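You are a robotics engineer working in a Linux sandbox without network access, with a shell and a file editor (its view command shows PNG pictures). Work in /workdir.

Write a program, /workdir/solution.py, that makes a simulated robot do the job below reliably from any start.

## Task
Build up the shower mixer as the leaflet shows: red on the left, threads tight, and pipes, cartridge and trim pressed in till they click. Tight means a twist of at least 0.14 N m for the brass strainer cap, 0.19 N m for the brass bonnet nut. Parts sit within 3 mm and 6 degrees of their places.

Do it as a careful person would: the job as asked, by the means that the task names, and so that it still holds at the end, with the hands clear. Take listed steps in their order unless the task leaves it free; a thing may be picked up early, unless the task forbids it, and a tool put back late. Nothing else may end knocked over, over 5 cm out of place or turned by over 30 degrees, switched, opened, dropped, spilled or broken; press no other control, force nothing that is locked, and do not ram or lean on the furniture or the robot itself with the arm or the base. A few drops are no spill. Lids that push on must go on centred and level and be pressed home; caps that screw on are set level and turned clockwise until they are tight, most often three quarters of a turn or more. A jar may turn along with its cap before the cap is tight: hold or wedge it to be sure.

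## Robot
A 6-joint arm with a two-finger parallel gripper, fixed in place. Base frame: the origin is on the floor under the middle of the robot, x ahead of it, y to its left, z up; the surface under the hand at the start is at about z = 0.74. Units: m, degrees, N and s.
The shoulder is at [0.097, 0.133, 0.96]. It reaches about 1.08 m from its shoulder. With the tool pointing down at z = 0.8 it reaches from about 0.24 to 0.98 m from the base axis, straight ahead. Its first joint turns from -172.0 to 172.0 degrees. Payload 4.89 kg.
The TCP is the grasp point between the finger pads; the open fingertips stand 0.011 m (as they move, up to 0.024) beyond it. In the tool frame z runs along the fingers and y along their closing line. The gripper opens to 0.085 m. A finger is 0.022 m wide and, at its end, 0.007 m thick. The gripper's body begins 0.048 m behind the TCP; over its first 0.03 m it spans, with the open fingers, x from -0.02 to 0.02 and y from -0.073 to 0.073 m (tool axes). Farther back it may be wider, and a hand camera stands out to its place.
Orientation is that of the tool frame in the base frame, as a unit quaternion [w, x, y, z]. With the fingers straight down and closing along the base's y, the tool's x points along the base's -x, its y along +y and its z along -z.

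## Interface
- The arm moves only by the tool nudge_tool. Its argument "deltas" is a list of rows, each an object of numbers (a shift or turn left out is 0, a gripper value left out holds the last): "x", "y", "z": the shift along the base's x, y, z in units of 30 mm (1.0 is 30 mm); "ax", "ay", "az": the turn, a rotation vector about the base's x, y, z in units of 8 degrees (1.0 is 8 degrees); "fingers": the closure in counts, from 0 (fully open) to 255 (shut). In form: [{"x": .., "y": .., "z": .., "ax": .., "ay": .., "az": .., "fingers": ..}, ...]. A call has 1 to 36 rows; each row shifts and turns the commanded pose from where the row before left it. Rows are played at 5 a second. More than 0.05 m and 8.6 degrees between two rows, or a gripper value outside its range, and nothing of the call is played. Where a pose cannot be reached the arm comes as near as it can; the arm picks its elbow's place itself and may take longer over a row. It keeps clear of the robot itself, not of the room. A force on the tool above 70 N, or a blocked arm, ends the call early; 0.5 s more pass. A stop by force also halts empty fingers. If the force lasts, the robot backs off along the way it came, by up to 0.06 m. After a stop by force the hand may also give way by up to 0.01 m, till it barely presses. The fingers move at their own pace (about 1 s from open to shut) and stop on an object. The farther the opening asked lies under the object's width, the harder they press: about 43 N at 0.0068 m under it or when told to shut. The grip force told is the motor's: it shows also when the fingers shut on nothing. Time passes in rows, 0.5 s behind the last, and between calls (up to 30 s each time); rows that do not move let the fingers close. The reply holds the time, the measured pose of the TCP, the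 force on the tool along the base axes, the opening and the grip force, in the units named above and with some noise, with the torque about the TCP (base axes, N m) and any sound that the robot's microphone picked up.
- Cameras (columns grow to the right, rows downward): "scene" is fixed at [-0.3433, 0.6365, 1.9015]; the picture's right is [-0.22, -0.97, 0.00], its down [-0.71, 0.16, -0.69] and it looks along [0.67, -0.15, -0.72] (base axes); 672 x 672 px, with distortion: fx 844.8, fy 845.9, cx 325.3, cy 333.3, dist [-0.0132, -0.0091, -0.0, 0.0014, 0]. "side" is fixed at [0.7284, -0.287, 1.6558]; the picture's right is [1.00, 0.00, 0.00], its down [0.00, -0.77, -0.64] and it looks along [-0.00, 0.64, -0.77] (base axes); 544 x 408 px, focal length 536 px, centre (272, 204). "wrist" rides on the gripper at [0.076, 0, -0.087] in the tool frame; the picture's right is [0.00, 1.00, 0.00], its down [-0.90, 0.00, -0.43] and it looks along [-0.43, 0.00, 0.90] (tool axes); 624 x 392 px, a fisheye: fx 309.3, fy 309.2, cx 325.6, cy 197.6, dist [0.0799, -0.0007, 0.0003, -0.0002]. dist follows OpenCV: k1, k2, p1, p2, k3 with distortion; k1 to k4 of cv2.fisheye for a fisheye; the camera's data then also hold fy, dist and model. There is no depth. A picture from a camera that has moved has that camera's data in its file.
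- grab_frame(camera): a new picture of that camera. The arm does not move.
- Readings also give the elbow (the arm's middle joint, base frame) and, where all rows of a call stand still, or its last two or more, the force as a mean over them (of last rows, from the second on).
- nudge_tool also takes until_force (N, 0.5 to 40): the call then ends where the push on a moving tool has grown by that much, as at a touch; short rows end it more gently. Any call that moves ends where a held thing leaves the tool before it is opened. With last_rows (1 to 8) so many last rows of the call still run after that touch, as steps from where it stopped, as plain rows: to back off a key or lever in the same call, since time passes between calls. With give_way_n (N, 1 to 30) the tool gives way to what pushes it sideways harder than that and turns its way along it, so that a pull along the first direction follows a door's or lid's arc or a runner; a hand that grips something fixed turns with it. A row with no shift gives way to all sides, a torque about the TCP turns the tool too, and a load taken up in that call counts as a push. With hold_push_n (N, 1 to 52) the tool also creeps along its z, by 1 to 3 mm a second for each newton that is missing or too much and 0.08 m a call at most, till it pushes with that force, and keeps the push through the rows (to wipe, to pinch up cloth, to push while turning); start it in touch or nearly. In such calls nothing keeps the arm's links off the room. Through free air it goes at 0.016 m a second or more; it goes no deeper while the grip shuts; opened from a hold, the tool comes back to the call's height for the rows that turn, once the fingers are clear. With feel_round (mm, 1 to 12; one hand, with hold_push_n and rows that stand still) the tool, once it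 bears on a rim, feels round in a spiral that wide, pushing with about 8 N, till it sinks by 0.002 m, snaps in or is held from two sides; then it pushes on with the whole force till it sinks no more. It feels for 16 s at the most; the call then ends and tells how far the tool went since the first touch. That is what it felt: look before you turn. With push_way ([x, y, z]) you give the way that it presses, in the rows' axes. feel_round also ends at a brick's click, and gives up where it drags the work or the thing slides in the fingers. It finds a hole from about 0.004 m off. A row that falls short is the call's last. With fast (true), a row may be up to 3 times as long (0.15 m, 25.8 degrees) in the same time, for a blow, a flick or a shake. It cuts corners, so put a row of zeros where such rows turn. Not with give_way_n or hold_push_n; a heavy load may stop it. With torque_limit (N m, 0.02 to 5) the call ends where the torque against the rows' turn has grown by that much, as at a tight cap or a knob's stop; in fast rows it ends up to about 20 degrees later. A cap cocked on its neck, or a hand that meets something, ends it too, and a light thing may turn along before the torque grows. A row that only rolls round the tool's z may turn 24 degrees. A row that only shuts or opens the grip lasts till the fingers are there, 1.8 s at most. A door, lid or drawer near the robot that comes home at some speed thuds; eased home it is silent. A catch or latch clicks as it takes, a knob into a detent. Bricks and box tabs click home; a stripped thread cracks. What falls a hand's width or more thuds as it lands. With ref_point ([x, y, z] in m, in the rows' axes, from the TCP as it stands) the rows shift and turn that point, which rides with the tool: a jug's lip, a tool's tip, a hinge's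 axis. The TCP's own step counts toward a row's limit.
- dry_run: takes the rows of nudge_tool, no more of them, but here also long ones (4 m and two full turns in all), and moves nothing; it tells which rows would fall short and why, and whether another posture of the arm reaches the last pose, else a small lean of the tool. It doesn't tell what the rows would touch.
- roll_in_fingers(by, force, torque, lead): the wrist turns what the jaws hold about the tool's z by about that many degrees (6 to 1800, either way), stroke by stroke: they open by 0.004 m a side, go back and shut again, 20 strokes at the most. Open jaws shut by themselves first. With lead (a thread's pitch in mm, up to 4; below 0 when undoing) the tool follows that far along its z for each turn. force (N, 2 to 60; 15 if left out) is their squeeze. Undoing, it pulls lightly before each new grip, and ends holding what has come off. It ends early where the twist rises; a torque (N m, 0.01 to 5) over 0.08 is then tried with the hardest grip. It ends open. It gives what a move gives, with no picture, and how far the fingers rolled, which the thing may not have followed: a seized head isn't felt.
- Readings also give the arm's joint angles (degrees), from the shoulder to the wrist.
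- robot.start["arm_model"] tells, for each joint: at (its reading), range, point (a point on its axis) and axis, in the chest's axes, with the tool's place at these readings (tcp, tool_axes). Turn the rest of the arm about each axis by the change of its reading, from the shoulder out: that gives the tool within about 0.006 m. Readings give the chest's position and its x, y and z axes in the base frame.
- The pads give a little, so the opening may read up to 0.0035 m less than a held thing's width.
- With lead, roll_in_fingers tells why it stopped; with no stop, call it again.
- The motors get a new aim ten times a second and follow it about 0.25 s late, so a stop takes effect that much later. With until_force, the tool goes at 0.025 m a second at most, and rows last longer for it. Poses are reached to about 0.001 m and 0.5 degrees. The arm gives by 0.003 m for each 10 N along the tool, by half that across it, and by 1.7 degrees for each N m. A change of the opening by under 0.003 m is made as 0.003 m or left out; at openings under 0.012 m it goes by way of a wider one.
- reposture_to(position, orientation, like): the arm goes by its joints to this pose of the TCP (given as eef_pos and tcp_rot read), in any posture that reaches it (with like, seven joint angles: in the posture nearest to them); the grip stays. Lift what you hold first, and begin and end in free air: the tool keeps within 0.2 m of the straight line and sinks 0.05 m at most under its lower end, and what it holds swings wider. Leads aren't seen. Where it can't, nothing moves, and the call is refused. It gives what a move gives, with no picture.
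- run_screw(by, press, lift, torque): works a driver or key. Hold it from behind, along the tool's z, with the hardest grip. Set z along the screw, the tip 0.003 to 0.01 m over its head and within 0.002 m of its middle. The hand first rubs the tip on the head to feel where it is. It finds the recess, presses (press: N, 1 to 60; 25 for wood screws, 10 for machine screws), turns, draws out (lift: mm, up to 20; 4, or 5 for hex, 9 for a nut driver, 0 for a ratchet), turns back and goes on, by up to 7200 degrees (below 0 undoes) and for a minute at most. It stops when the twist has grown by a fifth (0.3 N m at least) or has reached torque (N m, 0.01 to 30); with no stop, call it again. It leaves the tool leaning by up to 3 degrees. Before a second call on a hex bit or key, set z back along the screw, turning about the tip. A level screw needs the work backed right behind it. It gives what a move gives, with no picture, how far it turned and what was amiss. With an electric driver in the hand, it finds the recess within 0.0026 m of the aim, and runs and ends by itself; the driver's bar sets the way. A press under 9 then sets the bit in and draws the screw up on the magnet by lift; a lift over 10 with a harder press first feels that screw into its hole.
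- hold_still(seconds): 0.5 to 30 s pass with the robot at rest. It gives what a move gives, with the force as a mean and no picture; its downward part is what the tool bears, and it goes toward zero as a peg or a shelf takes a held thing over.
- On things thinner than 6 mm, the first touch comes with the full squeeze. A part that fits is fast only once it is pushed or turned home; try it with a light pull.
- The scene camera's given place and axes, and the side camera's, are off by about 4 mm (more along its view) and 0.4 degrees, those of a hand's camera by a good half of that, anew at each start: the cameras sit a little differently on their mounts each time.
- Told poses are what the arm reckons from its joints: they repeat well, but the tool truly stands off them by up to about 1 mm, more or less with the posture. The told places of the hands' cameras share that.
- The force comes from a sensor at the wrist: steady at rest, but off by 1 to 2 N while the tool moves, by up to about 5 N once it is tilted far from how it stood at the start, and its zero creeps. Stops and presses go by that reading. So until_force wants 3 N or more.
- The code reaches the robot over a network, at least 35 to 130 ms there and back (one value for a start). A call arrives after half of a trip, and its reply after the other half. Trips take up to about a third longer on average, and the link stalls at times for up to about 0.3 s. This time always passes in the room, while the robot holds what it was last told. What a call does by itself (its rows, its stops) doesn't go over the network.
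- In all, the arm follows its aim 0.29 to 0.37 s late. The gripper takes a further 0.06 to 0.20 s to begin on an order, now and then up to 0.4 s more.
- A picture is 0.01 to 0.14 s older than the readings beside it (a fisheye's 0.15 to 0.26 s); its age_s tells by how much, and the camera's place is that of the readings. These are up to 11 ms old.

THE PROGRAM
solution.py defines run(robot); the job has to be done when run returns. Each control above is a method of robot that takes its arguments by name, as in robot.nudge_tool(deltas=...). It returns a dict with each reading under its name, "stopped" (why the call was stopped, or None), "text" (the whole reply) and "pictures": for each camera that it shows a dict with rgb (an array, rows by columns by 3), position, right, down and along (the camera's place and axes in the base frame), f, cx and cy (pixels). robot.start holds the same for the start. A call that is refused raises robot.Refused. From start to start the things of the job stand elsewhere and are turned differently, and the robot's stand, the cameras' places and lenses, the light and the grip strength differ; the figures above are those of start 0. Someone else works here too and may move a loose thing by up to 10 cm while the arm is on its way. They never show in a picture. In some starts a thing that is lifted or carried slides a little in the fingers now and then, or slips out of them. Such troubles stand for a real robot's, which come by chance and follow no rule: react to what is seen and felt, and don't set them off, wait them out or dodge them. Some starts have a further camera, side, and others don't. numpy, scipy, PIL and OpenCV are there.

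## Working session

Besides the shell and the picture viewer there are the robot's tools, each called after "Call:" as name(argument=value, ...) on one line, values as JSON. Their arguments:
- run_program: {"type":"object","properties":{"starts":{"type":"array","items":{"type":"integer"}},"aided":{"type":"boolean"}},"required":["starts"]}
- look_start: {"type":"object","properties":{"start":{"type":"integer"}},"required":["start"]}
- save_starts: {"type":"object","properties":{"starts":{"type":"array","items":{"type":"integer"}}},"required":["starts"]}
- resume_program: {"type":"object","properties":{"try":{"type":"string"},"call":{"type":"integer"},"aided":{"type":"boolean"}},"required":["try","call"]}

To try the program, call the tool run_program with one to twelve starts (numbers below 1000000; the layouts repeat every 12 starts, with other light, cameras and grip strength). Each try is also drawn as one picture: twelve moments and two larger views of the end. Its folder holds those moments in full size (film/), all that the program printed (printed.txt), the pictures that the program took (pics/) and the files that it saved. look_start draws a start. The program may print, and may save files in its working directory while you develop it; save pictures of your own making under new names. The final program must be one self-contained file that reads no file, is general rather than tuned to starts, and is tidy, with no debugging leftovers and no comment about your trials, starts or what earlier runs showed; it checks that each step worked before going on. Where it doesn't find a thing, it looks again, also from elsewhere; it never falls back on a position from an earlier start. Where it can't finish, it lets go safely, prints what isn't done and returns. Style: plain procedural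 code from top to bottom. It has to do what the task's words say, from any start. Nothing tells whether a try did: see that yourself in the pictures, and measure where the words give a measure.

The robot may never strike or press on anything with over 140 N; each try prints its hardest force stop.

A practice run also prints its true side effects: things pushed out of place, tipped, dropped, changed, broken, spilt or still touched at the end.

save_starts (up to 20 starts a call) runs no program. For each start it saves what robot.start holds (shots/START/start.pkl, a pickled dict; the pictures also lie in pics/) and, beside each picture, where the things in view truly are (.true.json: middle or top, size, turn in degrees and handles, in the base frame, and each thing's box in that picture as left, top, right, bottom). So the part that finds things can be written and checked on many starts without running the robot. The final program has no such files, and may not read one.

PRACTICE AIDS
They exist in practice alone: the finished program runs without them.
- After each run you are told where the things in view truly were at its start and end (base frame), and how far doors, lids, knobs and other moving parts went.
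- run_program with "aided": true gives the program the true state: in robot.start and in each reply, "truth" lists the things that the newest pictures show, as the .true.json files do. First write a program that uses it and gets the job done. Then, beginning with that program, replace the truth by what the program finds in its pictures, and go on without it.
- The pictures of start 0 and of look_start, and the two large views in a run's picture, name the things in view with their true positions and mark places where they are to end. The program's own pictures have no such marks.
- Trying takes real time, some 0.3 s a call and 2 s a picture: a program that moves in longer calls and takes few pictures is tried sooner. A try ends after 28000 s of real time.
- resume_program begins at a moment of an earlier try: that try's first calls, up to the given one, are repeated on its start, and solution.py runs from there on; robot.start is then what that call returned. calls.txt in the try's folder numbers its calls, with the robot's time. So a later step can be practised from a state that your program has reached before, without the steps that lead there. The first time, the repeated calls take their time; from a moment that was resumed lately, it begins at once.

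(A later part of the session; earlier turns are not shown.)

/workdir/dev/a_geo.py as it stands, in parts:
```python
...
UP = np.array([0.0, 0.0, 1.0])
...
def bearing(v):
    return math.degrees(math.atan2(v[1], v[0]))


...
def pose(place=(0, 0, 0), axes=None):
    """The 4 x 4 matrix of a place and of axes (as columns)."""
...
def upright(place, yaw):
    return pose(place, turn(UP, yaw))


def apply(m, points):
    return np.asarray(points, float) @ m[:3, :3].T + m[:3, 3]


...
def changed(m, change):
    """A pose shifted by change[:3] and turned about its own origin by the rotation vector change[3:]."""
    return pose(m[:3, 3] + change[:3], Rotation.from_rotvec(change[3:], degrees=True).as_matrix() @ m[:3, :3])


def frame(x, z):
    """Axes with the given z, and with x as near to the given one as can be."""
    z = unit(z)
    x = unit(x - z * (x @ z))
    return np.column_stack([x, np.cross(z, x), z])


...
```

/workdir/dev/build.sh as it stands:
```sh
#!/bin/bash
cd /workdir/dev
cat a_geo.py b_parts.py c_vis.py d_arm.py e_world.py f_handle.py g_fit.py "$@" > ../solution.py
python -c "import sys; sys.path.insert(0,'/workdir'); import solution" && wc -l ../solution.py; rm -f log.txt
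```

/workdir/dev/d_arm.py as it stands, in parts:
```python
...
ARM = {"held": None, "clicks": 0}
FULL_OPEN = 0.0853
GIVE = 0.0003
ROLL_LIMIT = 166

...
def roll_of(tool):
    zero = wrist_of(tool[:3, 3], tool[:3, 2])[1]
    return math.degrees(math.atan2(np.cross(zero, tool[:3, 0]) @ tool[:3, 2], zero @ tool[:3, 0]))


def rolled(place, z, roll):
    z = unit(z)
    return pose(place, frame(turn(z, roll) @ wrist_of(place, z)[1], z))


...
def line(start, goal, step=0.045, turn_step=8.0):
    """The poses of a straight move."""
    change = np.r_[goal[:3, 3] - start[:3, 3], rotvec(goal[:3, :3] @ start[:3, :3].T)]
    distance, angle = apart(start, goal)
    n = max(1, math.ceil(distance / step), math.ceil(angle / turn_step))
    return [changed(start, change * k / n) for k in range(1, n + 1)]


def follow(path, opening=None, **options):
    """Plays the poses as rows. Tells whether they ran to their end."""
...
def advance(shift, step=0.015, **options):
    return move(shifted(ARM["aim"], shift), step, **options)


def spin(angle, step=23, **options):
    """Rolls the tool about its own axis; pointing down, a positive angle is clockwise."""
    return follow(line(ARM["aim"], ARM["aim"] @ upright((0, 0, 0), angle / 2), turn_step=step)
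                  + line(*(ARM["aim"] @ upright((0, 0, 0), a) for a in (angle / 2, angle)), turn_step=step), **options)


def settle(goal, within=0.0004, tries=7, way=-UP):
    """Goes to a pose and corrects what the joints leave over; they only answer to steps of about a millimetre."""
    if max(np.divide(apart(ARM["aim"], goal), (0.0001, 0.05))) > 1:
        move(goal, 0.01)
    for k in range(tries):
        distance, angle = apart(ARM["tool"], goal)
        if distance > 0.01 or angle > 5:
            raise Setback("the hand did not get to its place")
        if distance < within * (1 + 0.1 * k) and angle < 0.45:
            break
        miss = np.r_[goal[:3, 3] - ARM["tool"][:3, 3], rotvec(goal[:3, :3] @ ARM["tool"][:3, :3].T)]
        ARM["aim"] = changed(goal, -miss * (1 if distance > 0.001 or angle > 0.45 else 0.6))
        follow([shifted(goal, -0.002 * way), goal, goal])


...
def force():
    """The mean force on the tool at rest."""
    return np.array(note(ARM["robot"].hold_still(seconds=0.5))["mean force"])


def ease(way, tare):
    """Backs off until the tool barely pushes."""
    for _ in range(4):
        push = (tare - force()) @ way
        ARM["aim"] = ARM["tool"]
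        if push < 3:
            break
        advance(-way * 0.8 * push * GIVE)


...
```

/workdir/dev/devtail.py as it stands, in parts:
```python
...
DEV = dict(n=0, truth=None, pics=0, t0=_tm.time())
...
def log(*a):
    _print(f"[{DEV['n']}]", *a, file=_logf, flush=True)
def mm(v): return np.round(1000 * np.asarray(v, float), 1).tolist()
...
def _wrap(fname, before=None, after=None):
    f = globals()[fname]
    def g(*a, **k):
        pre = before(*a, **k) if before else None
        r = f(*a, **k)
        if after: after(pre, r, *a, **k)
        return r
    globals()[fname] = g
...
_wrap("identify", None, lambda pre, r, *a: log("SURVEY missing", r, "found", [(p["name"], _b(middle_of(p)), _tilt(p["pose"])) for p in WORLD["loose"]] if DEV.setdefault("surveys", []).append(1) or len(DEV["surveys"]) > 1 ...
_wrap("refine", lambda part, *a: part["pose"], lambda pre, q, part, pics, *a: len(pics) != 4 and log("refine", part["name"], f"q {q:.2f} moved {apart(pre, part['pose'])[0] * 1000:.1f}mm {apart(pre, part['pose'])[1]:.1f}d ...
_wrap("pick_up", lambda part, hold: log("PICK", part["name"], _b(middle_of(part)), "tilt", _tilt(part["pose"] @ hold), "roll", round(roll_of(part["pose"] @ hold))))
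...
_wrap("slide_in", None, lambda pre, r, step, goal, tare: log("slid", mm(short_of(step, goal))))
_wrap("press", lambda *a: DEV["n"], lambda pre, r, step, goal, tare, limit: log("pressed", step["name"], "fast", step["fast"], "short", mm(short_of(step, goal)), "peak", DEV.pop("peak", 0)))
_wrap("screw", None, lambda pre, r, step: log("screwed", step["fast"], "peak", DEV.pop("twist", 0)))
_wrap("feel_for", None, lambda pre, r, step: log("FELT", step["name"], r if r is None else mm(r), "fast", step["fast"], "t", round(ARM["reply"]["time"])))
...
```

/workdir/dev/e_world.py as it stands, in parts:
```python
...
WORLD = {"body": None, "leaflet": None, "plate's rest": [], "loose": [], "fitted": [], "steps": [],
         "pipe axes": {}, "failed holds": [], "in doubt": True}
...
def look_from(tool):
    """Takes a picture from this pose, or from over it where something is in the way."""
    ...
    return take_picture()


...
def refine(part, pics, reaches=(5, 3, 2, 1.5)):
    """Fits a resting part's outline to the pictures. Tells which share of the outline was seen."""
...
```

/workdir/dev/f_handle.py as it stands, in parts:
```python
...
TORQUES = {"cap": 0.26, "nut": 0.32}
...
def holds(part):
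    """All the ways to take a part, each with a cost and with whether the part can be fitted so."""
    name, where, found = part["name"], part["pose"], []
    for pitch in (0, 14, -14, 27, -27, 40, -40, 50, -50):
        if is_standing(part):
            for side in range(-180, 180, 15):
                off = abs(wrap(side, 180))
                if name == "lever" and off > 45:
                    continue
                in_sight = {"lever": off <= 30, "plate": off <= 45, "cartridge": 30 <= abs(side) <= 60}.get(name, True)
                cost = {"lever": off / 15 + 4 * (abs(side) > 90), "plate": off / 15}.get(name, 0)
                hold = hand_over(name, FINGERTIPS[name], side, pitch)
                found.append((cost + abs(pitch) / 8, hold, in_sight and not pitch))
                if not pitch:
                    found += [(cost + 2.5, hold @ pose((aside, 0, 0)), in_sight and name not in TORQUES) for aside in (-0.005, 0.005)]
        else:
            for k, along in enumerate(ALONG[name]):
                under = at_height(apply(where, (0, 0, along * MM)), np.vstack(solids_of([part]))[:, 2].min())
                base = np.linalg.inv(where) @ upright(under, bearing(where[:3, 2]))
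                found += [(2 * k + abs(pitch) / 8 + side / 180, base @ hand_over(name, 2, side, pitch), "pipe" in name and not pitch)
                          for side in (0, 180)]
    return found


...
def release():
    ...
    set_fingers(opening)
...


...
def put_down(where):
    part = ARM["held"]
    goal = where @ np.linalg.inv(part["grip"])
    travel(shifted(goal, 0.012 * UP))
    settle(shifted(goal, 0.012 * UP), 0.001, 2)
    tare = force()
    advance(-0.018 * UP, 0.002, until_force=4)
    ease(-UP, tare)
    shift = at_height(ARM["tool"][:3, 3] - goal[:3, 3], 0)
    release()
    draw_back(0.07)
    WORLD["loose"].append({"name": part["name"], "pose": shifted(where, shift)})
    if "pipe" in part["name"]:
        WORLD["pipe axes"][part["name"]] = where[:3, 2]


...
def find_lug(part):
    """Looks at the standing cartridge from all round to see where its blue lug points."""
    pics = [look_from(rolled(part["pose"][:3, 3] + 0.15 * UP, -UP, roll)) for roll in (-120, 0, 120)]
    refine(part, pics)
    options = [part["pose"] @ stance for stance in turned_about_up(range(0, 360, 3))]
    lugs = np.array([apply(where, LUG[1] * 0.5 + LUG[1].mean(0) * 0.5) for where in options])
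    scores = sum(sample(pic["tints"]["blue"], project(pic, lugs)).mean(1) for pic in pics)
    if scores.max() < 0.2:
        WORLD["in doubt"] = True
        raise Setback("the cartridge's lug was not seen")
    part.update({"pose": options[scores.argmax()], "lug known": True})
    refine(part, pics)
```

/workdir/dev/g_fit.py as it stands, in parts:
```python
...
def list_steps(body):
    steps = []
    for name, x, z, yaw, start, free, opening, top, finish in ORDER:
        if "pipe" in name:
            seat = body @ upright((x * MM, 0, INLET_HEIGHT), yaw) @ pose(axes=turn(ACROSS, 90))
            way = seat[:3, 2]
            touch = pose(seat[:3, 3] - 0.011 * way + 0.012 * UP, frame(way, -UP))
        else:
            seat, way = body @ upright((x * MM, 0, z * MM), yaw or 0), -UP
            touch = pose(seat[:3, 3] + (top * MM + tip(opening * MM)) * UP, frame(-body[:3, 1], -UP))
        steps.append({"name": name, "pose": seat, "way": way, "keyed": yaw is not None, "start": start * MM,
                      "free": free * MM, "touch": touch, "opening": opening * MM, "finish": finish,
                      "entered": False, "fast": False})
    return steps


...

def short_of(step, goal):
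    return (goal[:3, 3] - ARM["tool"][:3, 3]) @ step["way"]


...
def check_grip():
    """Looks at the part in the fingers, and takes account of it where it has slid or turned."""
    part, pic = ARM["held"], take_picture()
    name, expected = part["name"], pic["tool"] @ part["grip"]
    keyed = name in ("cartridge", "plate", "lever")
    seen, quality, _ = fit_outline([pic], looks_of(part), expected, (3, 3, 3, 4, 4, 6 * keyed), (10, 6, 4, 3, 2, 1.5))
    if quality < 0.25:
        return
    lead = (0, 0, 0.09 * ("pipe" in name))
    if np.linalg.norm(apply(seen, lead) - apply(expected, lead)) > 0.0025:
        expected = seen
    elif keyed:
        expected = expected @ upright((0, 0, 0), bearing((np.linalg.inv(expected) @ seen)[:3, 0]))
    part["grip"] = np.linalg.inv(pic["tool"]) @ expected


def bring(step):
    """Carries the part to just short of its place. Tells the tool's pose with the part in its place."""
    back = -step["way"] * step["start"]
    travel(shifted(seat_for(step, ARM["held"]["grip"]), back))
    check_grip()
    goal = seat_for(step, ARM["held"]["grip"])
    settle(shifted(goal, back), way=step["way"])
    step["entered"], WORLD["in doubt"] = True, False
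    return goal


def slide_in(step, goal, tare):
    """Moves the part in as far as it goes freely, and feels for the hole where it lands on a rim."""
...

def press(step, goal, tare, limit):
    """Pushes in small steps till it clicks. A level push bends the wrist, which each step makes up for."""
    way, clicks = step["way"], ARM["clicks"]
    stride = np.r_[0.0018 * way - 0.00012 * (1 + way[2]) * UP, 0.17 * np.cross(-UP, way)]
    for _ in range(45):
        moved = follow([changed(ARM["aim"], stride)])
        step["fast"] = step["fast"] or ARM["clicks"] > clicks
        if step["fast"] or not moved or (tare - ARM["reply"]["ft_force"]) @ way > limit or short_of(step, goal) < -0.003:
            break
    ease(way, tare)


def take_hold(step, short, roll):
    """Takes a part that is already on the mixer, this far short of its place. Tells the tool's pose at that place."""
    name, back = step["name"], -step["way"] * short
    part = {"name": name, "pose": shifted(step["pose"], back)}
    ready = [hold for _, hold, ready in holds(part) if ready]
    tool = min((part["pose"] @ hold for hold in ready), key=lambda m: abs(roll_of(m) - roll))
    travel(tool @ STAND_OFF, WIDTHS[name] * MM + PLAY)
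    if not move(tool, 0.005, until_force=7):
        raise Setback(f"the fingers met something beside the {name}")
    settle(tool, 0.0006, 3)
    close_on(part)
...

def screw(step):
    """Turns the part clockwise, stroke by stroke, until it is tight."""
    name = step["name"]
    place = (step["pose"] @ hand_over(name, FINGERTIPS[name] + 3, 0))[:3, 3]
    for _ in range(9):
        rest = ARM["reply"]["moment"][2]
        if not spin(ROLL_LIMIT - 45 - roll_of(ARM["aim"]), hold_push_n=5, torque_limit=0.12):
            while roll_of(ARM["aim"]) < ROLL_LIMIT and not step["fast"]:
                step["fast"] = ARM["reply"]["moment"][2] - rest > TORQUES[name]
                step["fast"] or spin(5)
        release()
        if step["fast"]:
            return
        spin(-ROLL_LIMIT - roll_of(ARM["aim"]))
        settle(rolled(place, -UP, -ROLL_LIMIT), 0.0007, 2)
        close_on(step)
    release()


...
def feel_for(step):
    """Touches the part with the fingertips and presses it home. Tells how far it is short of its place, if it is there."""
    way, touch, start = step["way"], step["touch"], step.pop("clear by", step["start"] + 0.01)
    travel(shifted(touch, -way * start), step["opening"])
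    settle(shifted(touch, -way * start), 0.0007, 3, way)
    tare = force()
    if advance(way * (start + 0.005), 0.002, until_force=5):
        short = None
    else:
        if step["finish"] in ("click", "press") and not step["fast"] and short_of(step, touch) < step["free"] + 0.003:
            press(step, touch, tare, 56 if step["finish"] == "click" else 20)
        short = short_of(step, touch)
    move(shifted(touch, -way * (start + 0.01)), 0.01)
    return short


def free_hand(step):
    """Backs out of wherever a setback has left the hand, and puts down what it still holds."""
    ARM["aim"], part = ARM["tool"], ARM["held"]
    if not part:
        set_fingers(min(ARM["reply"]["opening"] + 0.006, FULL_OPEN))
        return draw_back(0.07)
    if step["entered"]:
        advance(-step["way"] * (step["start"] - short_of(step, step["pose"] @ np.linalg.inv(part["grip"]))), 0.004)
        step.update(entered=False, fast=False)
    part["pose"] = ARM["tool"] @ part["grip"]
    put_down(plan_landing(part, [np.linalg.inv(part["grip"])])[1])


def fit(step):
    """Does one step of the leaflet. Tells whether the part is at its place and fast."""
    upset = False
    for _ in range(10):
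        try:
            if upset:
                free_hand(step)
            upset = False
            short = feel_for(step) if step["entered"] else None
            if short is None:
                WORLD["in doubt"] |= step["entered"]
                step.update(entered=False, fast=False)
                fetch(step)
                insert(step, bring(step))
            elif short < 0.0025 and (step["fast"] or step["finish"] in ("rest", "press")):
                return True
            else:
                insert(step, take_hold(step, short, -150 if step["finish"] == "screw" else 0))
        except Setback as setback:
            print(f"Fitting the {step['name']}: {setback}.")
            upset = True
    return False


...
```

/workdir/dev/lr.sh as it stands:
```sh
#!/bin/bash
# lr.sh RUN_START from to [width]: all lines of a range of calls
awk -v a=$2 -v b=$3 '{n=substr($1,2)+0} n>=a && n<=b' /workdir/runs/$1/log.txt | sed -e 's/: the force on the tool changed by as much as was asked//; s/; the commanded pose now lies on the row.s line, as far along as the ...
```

View /workdir/pics/a.png

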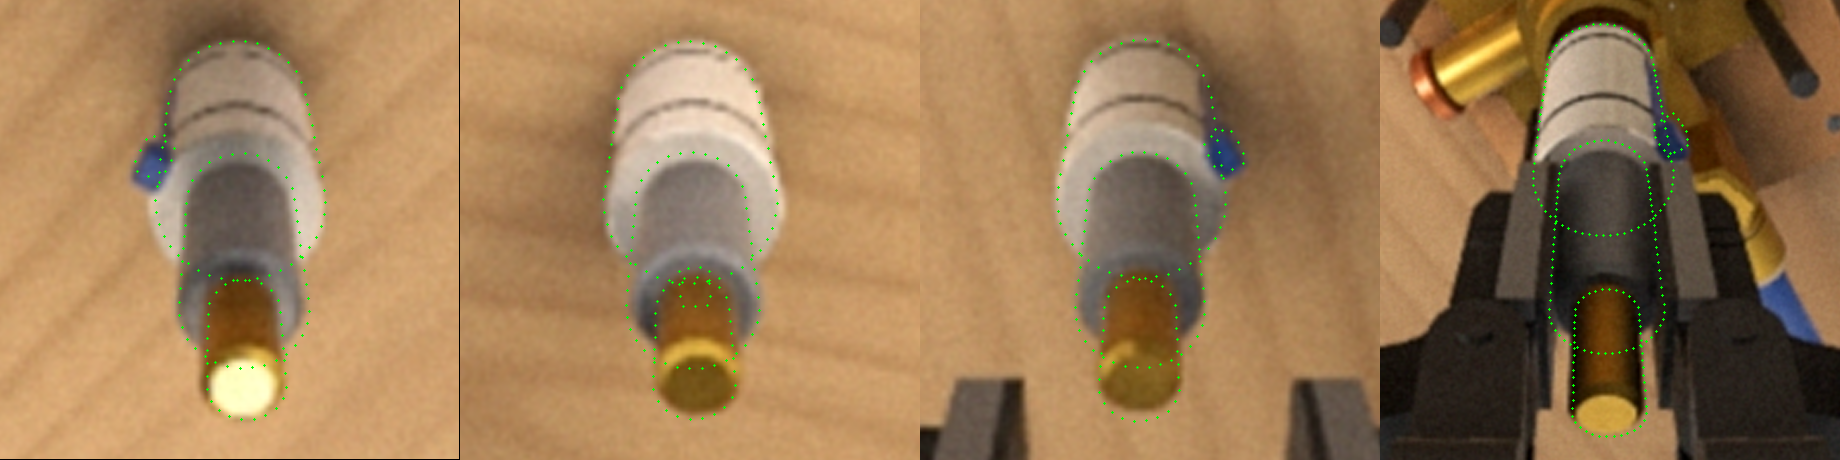

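```bash
cd /workdir/dev; ./lr.sh 015_start29 95 135 150 | grep -v "n2 t.*op 46\|n3 t.*op 46" | cut -c1-140; ./lr.sh 015_start29 295 323 120 | awk 'NR%2==0'
```

```text
[95]    pic 95
[95] grip cap q 0.45 seen [0.1,-0.1,-0.1] [0.7,-0.5,-0.0] taken [-0.0,0.0,0.0] true-own [-0.2,-0.1,-0.1] tilt 0
[96]  n3 t 181.1 [-66.1,0.4,137.8] F [-0.5,-0.1,-0.5] Mz -0.01 op 33.9 55.0 q7 -150.3
[97]  n3 t 182.4 [-66.1,0.3,137.4] F [-0.1,0.1,-0.8] Mz 0.0 op 33.9 54.7 q7 -149.8
[98]    . hold_s seconds=0.5 t 183.4 [-66.1,0.3,137.5] F [-0.4,0.1,-0.7] Mz 0.0 op 33.9 54.5 q7 -149.8
[99]  n15 until_force=7 t 187.1 [-66.0,-0.2,112.4] F [-0.2,-0.2,3.1] Mz 0.0 op 33.6 55.0 q7 -149.7
[99] slid 4.9
[100]  n12 hold_push_n=5 torque_limit=0.12 t 191.8 [-65.8,-0.2,111.0] F [-0.3,-1.0,5.0] Mz 0.03 op 32.3 55.2 q7 121.2
[102]  n14 t 197.1 [-66.3,-0.3,109.3] F [-0.3,0.3,0.0] Mz 0.01 op 46.4 0.1 q7 -166.3
[105]  n2 t 201.0 [-66.0,0.5,110.6] F [-0.7,0.2,0.4] Mz 0.01 op 32.3 55.0 q7 -166.1
[106]  n14 hold_push_n=5 torque_limit=0.12 t 205.0 [-66.8,0.1,109.2] F [-2.3,-2.6,4.4] Mz 0.03 op 32.3 54.7 q7 120.8
[108]  n14 t 210.3 [-66.2,0.7,107.9] F [-0.5,-0.1,0.0] Mz 0.02 op 46.1 0.0 q7 -166.4
[112]  n2 t 215.5 [-66.1,0.5,109.7] F [-0.0,0.0,-0.2] Mz 0.01 op 34.6 54.7 q7 -165.8
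[113]  n14 hold_push_n=5 torque_limit=0.12 t 219.1 [-66.6,-0.0,108.8] F [0.1,-0.4,4.3] Mz 0.05 op 34.6 54.8 q7 121.1
[115]  n14 t 224.4 [-66.1,0.4,106.4] F [-0.7,-0.0,0.1] Mz 0.0 op 46.4 0.1 q7 -166.3
[118]  n2 t 228.3 [-65.9,-0.0,110.4] F [-1.8,0.4,-0.2] Mz 0.0 op 34.9 54.2 q7 -165.8
[119]  n14 hold_push_n=5 torque_limit=0.12 t 231.6 [-64.6,0.5,109.4] F [3.1,2.3,-0.1] Mz -0.09 op 34.6 54.7 q7 67.8 stopped in row 13: the t
[120]  n2 t 232.7 [-64.5,0.4,109.4] F [4.5,1.5,-0.4] Mz 0.16 op 34.6 54.9 q7 71.4
[121]  n2 t 233.7 [-64.6,0.2,109.4] F [3.8,2.1,0.0] Mz 0.16 op 33.9 54.4 q7 76.3
[122]  n2 t 234.8 [-66.0,-0.1,109.6] F [0.6,2.1,-0.1] Mz 0.03 op 33.3 54.9 q7 81.9
[123]  n2 t 235.8 [-66.3,-0.1,109.6] F [-0.8,0.2,-0.1] Mz 0.13 op 32.3 54.0 q7 86.8
[124]  n2 t 236.9 [-66.3,-0.2,109.6] F [-0.7,0.4,-0.1] Mz 0.22 op 32.3 55.1 q7 91.3
[125]  n2 t 237.9 [-66.4,-0.1,109.6] F [-0.4,0.4,-0.1] Mz 0.24 op 32.3 54.2 q7 96.3
[126]  n2 t 238.9 [-66.4,-0.1,109.5] F [-0.7,0.1,-0.1] Mz 0.34 op 32.6 55.0 q7 101.1
[127] screwed True peak 0.34
[128]  n5 t 241.8 [-66.5,-0.2,159.1] F [-0.5,0.1,-0.3] Mz 0.0 op 46.1 0.1 q7 101.8
[129]  n19 t 247.1 [-67.1,0.5,134.0] F [-0.7,0.1,0.2] Mz 0.0 op 0.0 41.5 q7 -1.8
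[130]  n3 t 248.3 [-66.0,-0.7,134.3] F [-0.5,0.2,0.4] Mz 0.02 op 0.0 41.7 q7 -2.5
[131]  n3 t 249.6 [-65.6,0.2,134.2] F [-0.4,0.1,0.2] Mz 0.0 op 0.0 42.1 q7 -1.8
[132]  n3 t 250.8 [-65.8,0.1,134.5] F [-0.6,0.1,0.2] Mz 0.0 op 0.0 41.4 q7 -1.9
[133]    . hold_s seconds=0.5 t 251.9 [-65.8,0.1,134.6] F [-0.5,0.2,0.0] Mz 0.0 op 0.0 41.6 q7 -1.9
[134]  n10 until_force=5 t 254.4 [-65.8,-0.3,122.6] F [-0.5,-0.2,0.8] Mz 0.03 op 0.0 45.3 q7 -1.9 stopped in row 10
[135]  n4 t 255.8 [-66.0,-0.2,144.0] F [-0.6,0.5,-0.4] Mz 0.0 op 0.0 40.8 q7 -1.9
[135] FELT cap 0.3 fast True t 256
[135] PICK cap [-346,-91,13] tilt 0 roll -3
[296]  n3 t 548.2 [-1.1,0.1,198.6] F [-0.9,0.8,-0.2] Mz -0.01 op 16.6 54.3 q7 109.9
[298]    . hold_s seconds=0.5 t 550.5 [-0.1,-0.3,198.2] F [-1.0,0.7,-0.3] Mz 0.01 op 16.6 54.8 q7 110.1
[299] slid 27.5
[301]  n1 t 556.9 [-0.7,-0.2,160.9] F [-1.5,0.9,4.7] Mz 0.01 op 16.6 54.8 q7 110.2
[303]  n1 t 558.6 [-0.9,-0.0,159.3] F [-1.7,-0.1,10.3] Mz 0.02 op 16.6 54.0 q7 110.2
[305]  n1 t 560.2 [-0.6,0.2,155.3] F [-1.8,0.3,9.5] Mz 0.01 op 16.6 54.1 q7 110.1
[307]  n1 t 561.9 [-0.4,-0.4,152.2] F [-2.8,0.3,10.5] Mz 0.01 op 16.6 55.0 q7 110.1
[309]  n1 t 563.6 [-0.7,-0.1,150.0] F [-2.0,-0.6,13.5] Mz 0.0 op 16.6 54.5 q7 110.2
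[311]  n1 t 565.3 [-0.5,-0.0,147.2] F [-1.8,-0.9,14.3] Mz 0.01 op 16.6 55.0 q7 110.2
[313]  n1 t 567.0 [-0.5,-0.2,144.5] F [-2.0,-2.0,15.9] Mz 0.01 op 16.6 54.6 q7 110.1
[315]  n1 t 568.7 [-0.6,-0.3,142.4] F [-3.1,-2.0,20.0] Mz 0.01 op 16.6 55.0 q7 110.1
[317]    . hold_s seconds=0.5 t 570.6 [-0.6,-0.3,142.3] F [-2.1,-5.3,24.6] Mz -0.01 op 16.6 55.1 q7 110.2
[319]    . hold_s seconds=0.5 t 572.7 [-0.6,-0.3,142.2] F [-1.9,-2.1,12.0] Mz -0.01 op 16.6 55.0 q7 110.2
[321]    . hold_s seconds=0.5 t 574.8 [-0.6,-0.3,142.2] F [-1.7,-0.5,5.7] Mz -0.03 op 16.6 54.6 q7 110.2
[323]    . hold_s seconds=0.5 t 576.9 [-0.6,-0.3,142.3] F [-1.3,0.8,0.9] Mz -0.01 op 16.6 55.0 q7 110.2
```

```bash
cd /workdir/dev; python - <<'EOF'
s=open('g_fit.py').read()
s=s.replace('''    if quality < 0.25:
        return
    lead = (0, 0, 0.09 * ("pipe" in name))
    if np.linalg.norm(apply(seen, lead) - apply(expected, lead)) > 0.0025:
        expected = seen
    elif keyed:
        expected = expected @ upright((0, 0, 0), bearing((np.linalg.inv(expected) @ seen)[:3, 0]))
''','''    lead, yaw = (0, 0, 0.09 * ("pipe" in name)), bearing((np.linalg.inv(expected) @ seen)[:3, 0])
    if quality > 0.4 and np.linalg.norm(apply(seen, lead) - apply(expected, lead)) > 0.005:
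        expected = seen
    elif quality > 0.3 and keyed and abs(yaw) > (1 if name == "plate" else 3):
        expected = expected @ upright((0, 0, 0), yaw)
''')
s=s.replace('''def press(step, goal, tare, limit):
    """Pushes in small steps till it clicks. A level push bends the wrist, which each step makes up for."""
    way, clicks = step["way"], ARM["clicks"]
    stride = np.r_[0.0018 * way - 0.00012 * (1 + way[2]) * UP, 0.17 * np.cross(-UP, way)]
    for _ in range(45):
        moved = follow([changed(ARM["aim"], stride)])
        step["fast"] = step["fast"] or ARM["clicks"] > clicks
        if step["fast"] or not moved or (tare - ARM["reply"]["ft_force"]) @ way > limit or short_of(step, goal) < -0.003:
            break
    ease(way, tare)
''','''def press(step, goal, tare, limit):
    """Pushes in small steps till it clicks. A level push bends the wrist, which each step makes up for."""
    way = step["way"]
    stride = np.r_[0.0018 * way - 0.00012 * (1 + way[2]) * UP, 0.17 * np.cross(-UP, way)]
    for _ in range(45):
        if is_fast(step) or (tare - ARM["reply"]["ft_force"]) @ way > limit or short_of(step, goal) < -0.003:
            break
        if not follow([changed(ARM["aim"], stride)]):
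            break


def find_notch(step, goal):
    """Where the cartridge's lug stands on the rim, twists it a little either way until it drops into the notch."""
    short, angle = short_of(step, goal), 0
    if is_fast(step) or not 0.003 < short < 0.009:
        return
    for target in (2, 4, 6, -2, -4, -6, -8, -10, -12, 8, 10, 12, 14, 0):
        spin(target - angle, 2, torque_limit=0.6)
        angle = target
        if short_of(step, goal) < short - 0.0012:
            return
''')
s=s.replace('''def short_of(step, goal):''','''def is_fast(step):
    """Whether the part has been turned tight, or has clicked since it was set on."""
    return step["tight"] or (step["finish"] == "click" and ARM["clicks"] > step["clicks before"])


def short_of(step, goal):''')
s=s.replace('"entered": False, "fast": False})','"entered": False, "tight": False, "clicks before": 0})')
s=s.replace('''    step["entered"], WORLD["in doubt"] = True, False
''','''    step.update({"entered": True, "tight": False, "clicks before": ARM["clicks"]})
    WORLD["in doubt"] = False
''')
s=s.replace('''        if not spin(ROLL_LIMIT - 45 - roll_of(ARM["aim"]), hold_push_n=5, torque_limit=0.12):
            while roll_of(ARM["aim"]) < ROLL_LIMIT and not step["fast"]:
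                step["fast"] = ARM["reply"]["moment"][2] - rest > TORQUES[name]
                step["fast"] or spin(5)
        release()
        if step["fast"]:
            return
''','''        if not spin(min(120 - roll_of(ARM["aim"]), 284), 8, hold_push_n=5, torque_limit=0.12):
            while ARM["reply"]["moment"][2] - rest < TORQUES[name] and roll_of(ARM["aim"]) < ROLL_LIMIT:
                spin(3)
            step["tight"] = ARM["reply"]["moment"][2] - rest >= TORQUES[name]
        release()
        if step["tight"]:
            return
''')
s=s.replace('''        rest = ARM["reply"]["moment"][2]
''','')
s=s.replace('''    for _ in range(9):
        if not spin''','''    for _ in range(9):
        if not spin''').replace("def screw(step):","def screw(step, rest):")
s=s.replace('''    tare = force()
    slide_in(step, goal, tare)
    if step["finish"] == "screw":
        screw(step)
    else:
        if step["finish"] == "click":
            press(step, goal, tare, 44 if "pipe" in step["name"] else 24)
''','''    tare, rest = force(), ARM["reply"]["moment"][2]
    slide_in(step, goal, tare)
    if step["finish"] == "screw":
        screw(step, rest)
    else:
        if step["finish"] == "click":
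            press(step, goal, tare, 44 if "pipe" in step["name"] else 24)
        if step["name"] == "cartridge":
            find_notch(step, goal)
            press(step, goal, tare, 28)
''')
s=s.replace('''        if step["finish"] in ("click", "press") and not step["fast"] and short_of(step, touch) < step["free"] + 0.003:
            press(step, touch, tare, 56 if step["finish"] == "click" else 20)
''','''        if step["finish"] in ("click", "press") and not is_fast(step) and short_of(step, touch) < step["free"] + 0.003:
            press(step, touch, tare, 56 if step["finish"] == "click" else 40)
            ease(way, tare)
''')
s=s.replace('step.update(entered=False, fast=False)','step["entered"] = False').replace('(step["fast"] or step["finish"] in','(is_fast(step) or step["finish"] in')
open('g_fit.py','w').write(s)
s=open('d_arm.py').read()
s=s.replace("GIVE = 0.0003\n","GIVE = 0.0004\n").replace("advance(-way * 0.8 * push * GIVE)","advance(-way * push * GIVE)")
i=s.index("    return follow(line(ARM[\"aim\"], ARM[\"aim\"] @ upright");j=s.index("def settle")
s=s[:i]+'''    count = max(math.ceil(abs(angle) / step), 1)
    return follow([ARM["aim"] @ upright((0, 0, 0), angle * (k + 1) / count) for k in range(count)], **options)


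'''+s[j:]
open('d_arm.py','w').write(s)
s=open('f_handle.py').read()
s=s.replace('''"cartridge": 30 <= abs(side) <= 60}''','''"cartridge": abs(side) <= 60}''').replace('''"plate": off / 15}.get''','''"plate": off / 15, "cartridge": abs(side) / 10}.get''')
s=s.replace('''    refine(part, pics)
    options''','''    refine(part, pics)
    options''').replace('''    part.update({"pose": options[scores.argmax()], "lug known": True})
    refine(part, pics)
''','''    part.update({"pose": options[scores.argmax()], "lug known": True})
    roll = roll_of(pose(part["pose"][:3, 3], frame(part["pose"][:3, 0], -UP)))
    facing = rolled(part["pose"][:3, 3] + 0.15 * UP, -UP, np.clip(roll, -ROLL_LIMIT, ROLL_LIMIT))
    refine(part, pics + [look_from(facing)])
''')
open('f_handle.py','w').write(s)
s=open('devtail.py').read()
s=s.replace('step["fast"]','is_fast(step)').replace('lambda pre, r, step: log("screwed"','lambda pre, r, step, rest: log("screwed"').replace("len(pics) != 4 and log","(len(pics) == 1 or part.get('lug known')) and log")
s=s.replace('_wrap("screw"','_wrap("find_notch", lambda *a: (DEV["n"], roll_of(ARM["tool"])), lambda pre, r, step, goal: DEV["n"] > pre[0] and log("notch", DEV["n"] - pre[0], round(roll_of(ARM["tool"]) - pre[1], 1), mm(short_of(step, goal))))\n_wrap("screw"')
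open('devtail.py','w').write(s)
EOF
./build.sh devtail.py
```

```text
1289 ../solution.py
```

Call:
run_program(starts=[24,25,31,33], aided=true)

```text
start 24: the program ran to its end; ended at 1917 s after 991 calls; force stops 1, the hardest at 70 N; side effects: wj index is still touched; picture: runs/016_start24/film.png
truly, at the start (base frame, m): inlet strainer middle [0.628, 0.655, 0.76], turned -142.0 degrees; inlet strainer middle [0.872, 0.459, 0.76], turned 33.0 degrees; red limit ring middle [0.944, 0.335, 0.746], turned -66.0 degrees; chrome sleeve middle [1.013, 0.161, 0.77], turned -12.0 degrees; red supply pipe middle [0.505, 0.61, 0.748], turned -143.0 degrees; brass strainer cap middle [0.472, 0.525, 0.753], turned -36.0 degrees; blue supply pipe middle [0.674, 0.308, 0.748], turned -96.0 degrees; brass strainer cap middle [0.793, 0.22, 0.753], turned -72.0 degrees; valve cartridge middle [0.322, 0.585, 0.753], turned -24.0 degrees; brass bonnet nut middle [0.836, 0.405, 0.749], turned -102.0 degrees; chrome trim plate middle [0.478, 0.875, 0.758], turned 33.0 degrees; shower lever middle [1.044, 0.244, 0.755], turned 51.0 degrees; white lever button middle [0.917, 0.154, 0.748], turned -174.0 degrees
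truly, at the end (base frame, m): inlet strainer middle [0.561, 0.513, 0.812], turned -148.0 degrees; inlet strainer middle [0.654, 0.42, 0.812], turned 35.0 degrees; red limit ring middle [0.608, 0.467, 0.856], turned -47.0 degrees; chrome sleeve middle [0.608, 0.467, 0.845], turned 17.0 degrees; red supply pipe middle [0.502, 0.572, 0.796], turned -145.0 degrees; brass strainer cap middle [0.561, 0.514, 0.825], turned 169.0 degrees; blue supply pipe middle [0.713, 0.361, 0.796], turned -136.0 degrees; brass strainer cap middle [0.655, 0.42, 0.825], turned 98.0 degrees; valve cartridge middle [0.609, 0.468, 0.845], turned -48.0 degrees; brass bonnet nut middle [0.608, 0.467, 0.841], turned 71.0 degrees; chrome trim plate middle [0.608, 0.467, 0.858], turned -45.0 degrees; shower lever middle [0.585, 0.444, 0.893], turned -44.0 degrees; white lever button middle [0.498, 0.354, 0.826], turned -163.0 degrees

start 25: the program ran to its end; ended at 786 s after 344 calls; force stops 0; side effects: none; picture: runs/016_start25/film.png
truly, at the start (base frame, m): inlet strainer middle [0.511, 0.608, 0.76], turned 45.0 degrees; inlet strainer middle [0.476, 0.376, 0.76], turned 93.0 degrees; red limit ring middle [0.808, 0.48, 0.746], turned 100.0 degrees; chrome sleeve middle [0.828, 0.171, 0.77], turned 147.0 degrees; red supply pipe middle [0.379, 0.691, 0.748], turned -115.0 degrees; brass strainer cap middle [0.636, 0.514, 0.753], turned 119.0 degrees; blue supply pipe middle [0.794, 0.35, 0.748], turned -171.0 degrees; brass strainer cap middle [0.404, 0.462, 0.753], turned 153.0 degrees; valve cartridge middle [0.312, 0.632, 0.753], turned -100.0 degrees; brass bonnet nut middle [0.614, 0.265, 0.749], turned 139.0 degrees; chrome trim plate middle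 [0.402, 0.778, 0.763], turned 53.0 degrees; shower lever middle [0.872, 0.398, 0.755], turned -116.0 degrees; white lever button middle [0.683, 0.485, 0.748], turned -59.0 degrees
truly, at the end (base frame, m): inlet strainer middle [0.495, 0.632, 0.748], turned 29.0 degrees; inlet strainer middle [0.491, 0.514, 0.812], turned 103.0 degrees; red limit ring middle [0.808, 0.48, 0.746], turned 100.0 degrees; chrome sleeve middle [0.828, 0.171, 0.77], turned 147.0 degrees; red supply pipe middle [0.379, 0.691, 0.748], turned -115.0 degrees; brass strainer cap middle [0.636, 0.514, 0.753], turned 119.0 degrees; blue supply pipe middle [0.794, 0.35, 0.748], turned -171.0 degrees; brass strainer cap middle [0.404, 0.462, 0.753], turned 153.0 degrees; valve cartridge middle [0.312, 0.632, 0.753], turned -100.0 degrees; brass bonnet nut middle [0.614, 0.265, 0.749], turned 139.0 degrees; chrome trim plate middle [0.402, 0.778, 0.763], turned 53.0 degrees; shower lever middle [0.872, 0.398, 0.755], turned -116.0 degrees; white lever button middle [0.683, 0.485, 0.748], turned -59.0 degrees; leaflet middle [0.766, 0.73, 0.873], turned -47.0 degrees; trim plate rest middle [0.407, 0.822, 0.746], turned -25.0 degrees

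start 31: the program ran to its end; ended at 1245 s after 663 calls; force stops 0; side effects: none; picture: runs/016_start31/film.png
truly, at the start (base frame, m): inlet strainer middle [0.073, 0.633, 0.76], turned 39.0 degrees; inlet strainer middle [0.305, 0.833, 0.76], turned 51.0 degrees; red limit ring middle [0.113, 0.923, 0.746], turned -144.0 degrees; chrome sleeve middle [0.127, 0.664, 0.77], turned 179.0 degrees; red supply pipe middle [-0.037, 0.755, 0.748], turned 96.0 degrees; brass strainer cap middle [0.105, 0.522, 0.753], turned 170.0 degrees; blue supply pipe middle [0.391, 0.8, 0.748], turned -95.0 degrees; brass strainer cap middle [0.238, 0.639, 0.753], turned 123.0 degrees; valve cartridge middle [-0.179, 0.605, 0.753], turned -62.0 degrees; brass bonnet nut middle [0.674, 0.706, 0.749], turned 26.0 degrees; chrome trim plate middle [-0.045, 0.845, 0.763], turned -151.0 degrees; shower lever middle [0.428, 0.904, 0.755], turned -173.0 degrees; white lever button middle [0.185, 0.93, 0.748], turned 87.0 degrees
truly, at the end (base frame, m): inlet strainer middle [0.084, 0.76, 0.812], turned 41.0 degrees; inlet strainer middle [0.216, 0.761, 0.812], turned 55.0 degrees; red limit ring middle [0.15, 0.76, 0.856], turned -136.0 degrees; chrome sleeve middle [0.15, 0.76, 0.845], turned 179.0 degrees; red supply pipe middle [0.001, 0.76, 0.796], turned -91.0 degrees; brass strainer cap middle [0.216, 0.76, 0.825], turned -34.0 degrees; blue supply pipe middle [0.299, 0.76, 0.796], turned -91.0 degrees; brass strainer cap middle [0.084, 0.76, 0.825], turned -73.0 degrees; valve cartridge middle [0.15, 0.762, 0.845], turned -3.0 degrees; brass bonnet nut middle [0.15, 0.76, 0.841], turned -146.0 degrees; chrome trim plate middle [0.15, 0.76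, 0.858], turned 0.0 degrees; shower lever middle [0.15, 0.729, 0.893], turned 0.0 degrees; white lever button middle [0.15, 0.761, 0.91], turned 83.0 degrees; trim plate rest middle [-0.086, 0.88, 0.746], turned 9.0 degrees; leaflet middle [0.158, 1.107, 0.873], turned -3.0 degrees

start 33: the program ran to its end; ended at 1214 s after 643 calls; force stops 0; side effects: none; picture: runs/016_start33/film.png
truly, at the start (base frame, m): inlet strainer middle [0.615, 0.203, 0.76], turned 104.0 degrees; inlet strainer middle [0.998, 0.221, 0.76], turned 129.0 degrees; red limit ring middle [0.892, -0.012, 0.746], turned 172.0 degrees; chrome sleeve middle [0.675, 0.404, 0.77], turned -18.0 degrees; red supply pipe middle [0.554, 0.535, 0.748], turned -115.0 degrees; brass strainer cap middle [0.473, 0.229, 0.753], turned 128.0 degrees; blue supply pipe middle [0.797, 0.193, 0.748], turned -122.0 degrees; brass strainer cap middle [0.986, 0.088, 0.753], turned -3.0 degrees; valve cartridge middle [0.371, 0.368, 0.753], turned 173.0 degrees; brass bonnet nut middle [0.804, 0.01, 0.749], turned 55.0 degrees; chrome trim plate middle [0.541, 0.672, 0.762], turned 97.0 degrees; shower lever middle [0.839, 0.275, 0.755], turned -98.0 degrees; white lever button middle [0.704, 0.154, 0.748], turned -140.0 degrees
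truly, at the end (base frame, m): inlet strainer middle [0.596, 0.336, 0.812], turned 117.0 degrees; inlet strainer middle [0.69, 0.243, 0.812], turned 126.0 degrees; red limit ring middle [0.644, 0.289, 0.856], turned -163.0 degrees; chrome sleeve middle [0.644, 0.29, 0.845], turned -26.0 degrees; red supply pipe middle [0.538, 0.395, 0.796], turned 77.0 degrees; brass strainer cap middle [0.597, 0.337, 0.825], turned -70.0 degrees; blue supply pipe middle [0.749, 0.184, 0.796], turned -135.0 degrees; brass strainer cap middle [0.69, 0.243, 0.825], turned 160.0 degrees; valve cartridge middle [0.645, 0.291, 0.845], turned -45.0 degrees; brass bonnet nut middle [0.643, 0.29, 0.841], turned -118.0 degrees; chrome trim plate middle [0.643, 0.29, 0.858], turned -45.0 degrees; shower lever middle [0.621, 0.268, 0.893], turned -46.0 degrees; white lever button middle [0.644, 0.29, 0.91], turned -136.0 degrees; leaflet middle [0.938, 0.48, 0.873], turned -46.0 degrees
```

```bash
cd /workdir; ls; ls dev; wc -l dev/[a-g]_*.py
```

```text
__pycache__
dev
pics
runs
shots
solution.py
start0
a_geo.py
b_parts.py
build.sh
c_vis.py
cal5.pkl
d_arm.py
devtail.py
dims.py
e1.py
e2.py
e3.py
e4.py
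e_world.py
f_handle.py
g_fit.py
geo.py
lg.sh
lib.py
lr.sh
mot0.py
old
state.py
t1.py
t10.py
t11.py
t12.py
t13.py
t14.py
t15.py
t16.py
t17.py
t18.py
t2.py
t3.py
t4.py
t5.py
t6.py
t7.py
t8.py
t9.py
util.py
vis0.py
x1.py
x2.py
x3.py
x4.py
xh.py
xs.py
  117 dev/a_geo.py
   83 dev/b_parts.py
  173 dev/c_vis.py
  183 dev/d_arm.py
  172 dev/e_world.py
  209 dev/f_handle.py
  270 dev/g_fit.py
 1207 total
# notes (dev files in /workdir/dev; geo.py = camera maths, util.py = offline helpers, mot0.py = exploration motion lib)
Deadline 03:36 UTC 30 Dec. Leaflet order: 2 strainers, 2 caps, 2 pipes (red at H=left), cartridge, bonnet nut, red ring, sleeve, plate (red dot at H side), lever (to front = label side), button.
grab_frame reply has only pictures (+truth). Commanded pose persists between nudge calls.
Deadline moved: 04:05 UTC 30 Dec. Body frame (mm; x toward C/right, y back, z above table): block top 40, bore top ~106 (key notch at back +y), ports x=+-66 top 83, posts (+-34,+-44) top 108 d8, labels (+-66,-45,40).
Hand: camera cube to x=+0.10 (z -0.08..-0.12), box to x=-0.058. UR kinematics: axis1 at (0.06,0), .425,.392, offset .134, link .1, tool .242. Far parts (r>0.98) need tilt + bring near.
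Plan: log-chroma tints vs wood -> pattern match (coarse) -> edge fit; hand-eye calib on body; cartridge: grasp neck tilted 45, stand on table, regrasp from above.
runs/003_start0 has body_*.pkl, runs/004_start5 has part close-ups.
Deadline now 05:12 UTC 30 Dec
```

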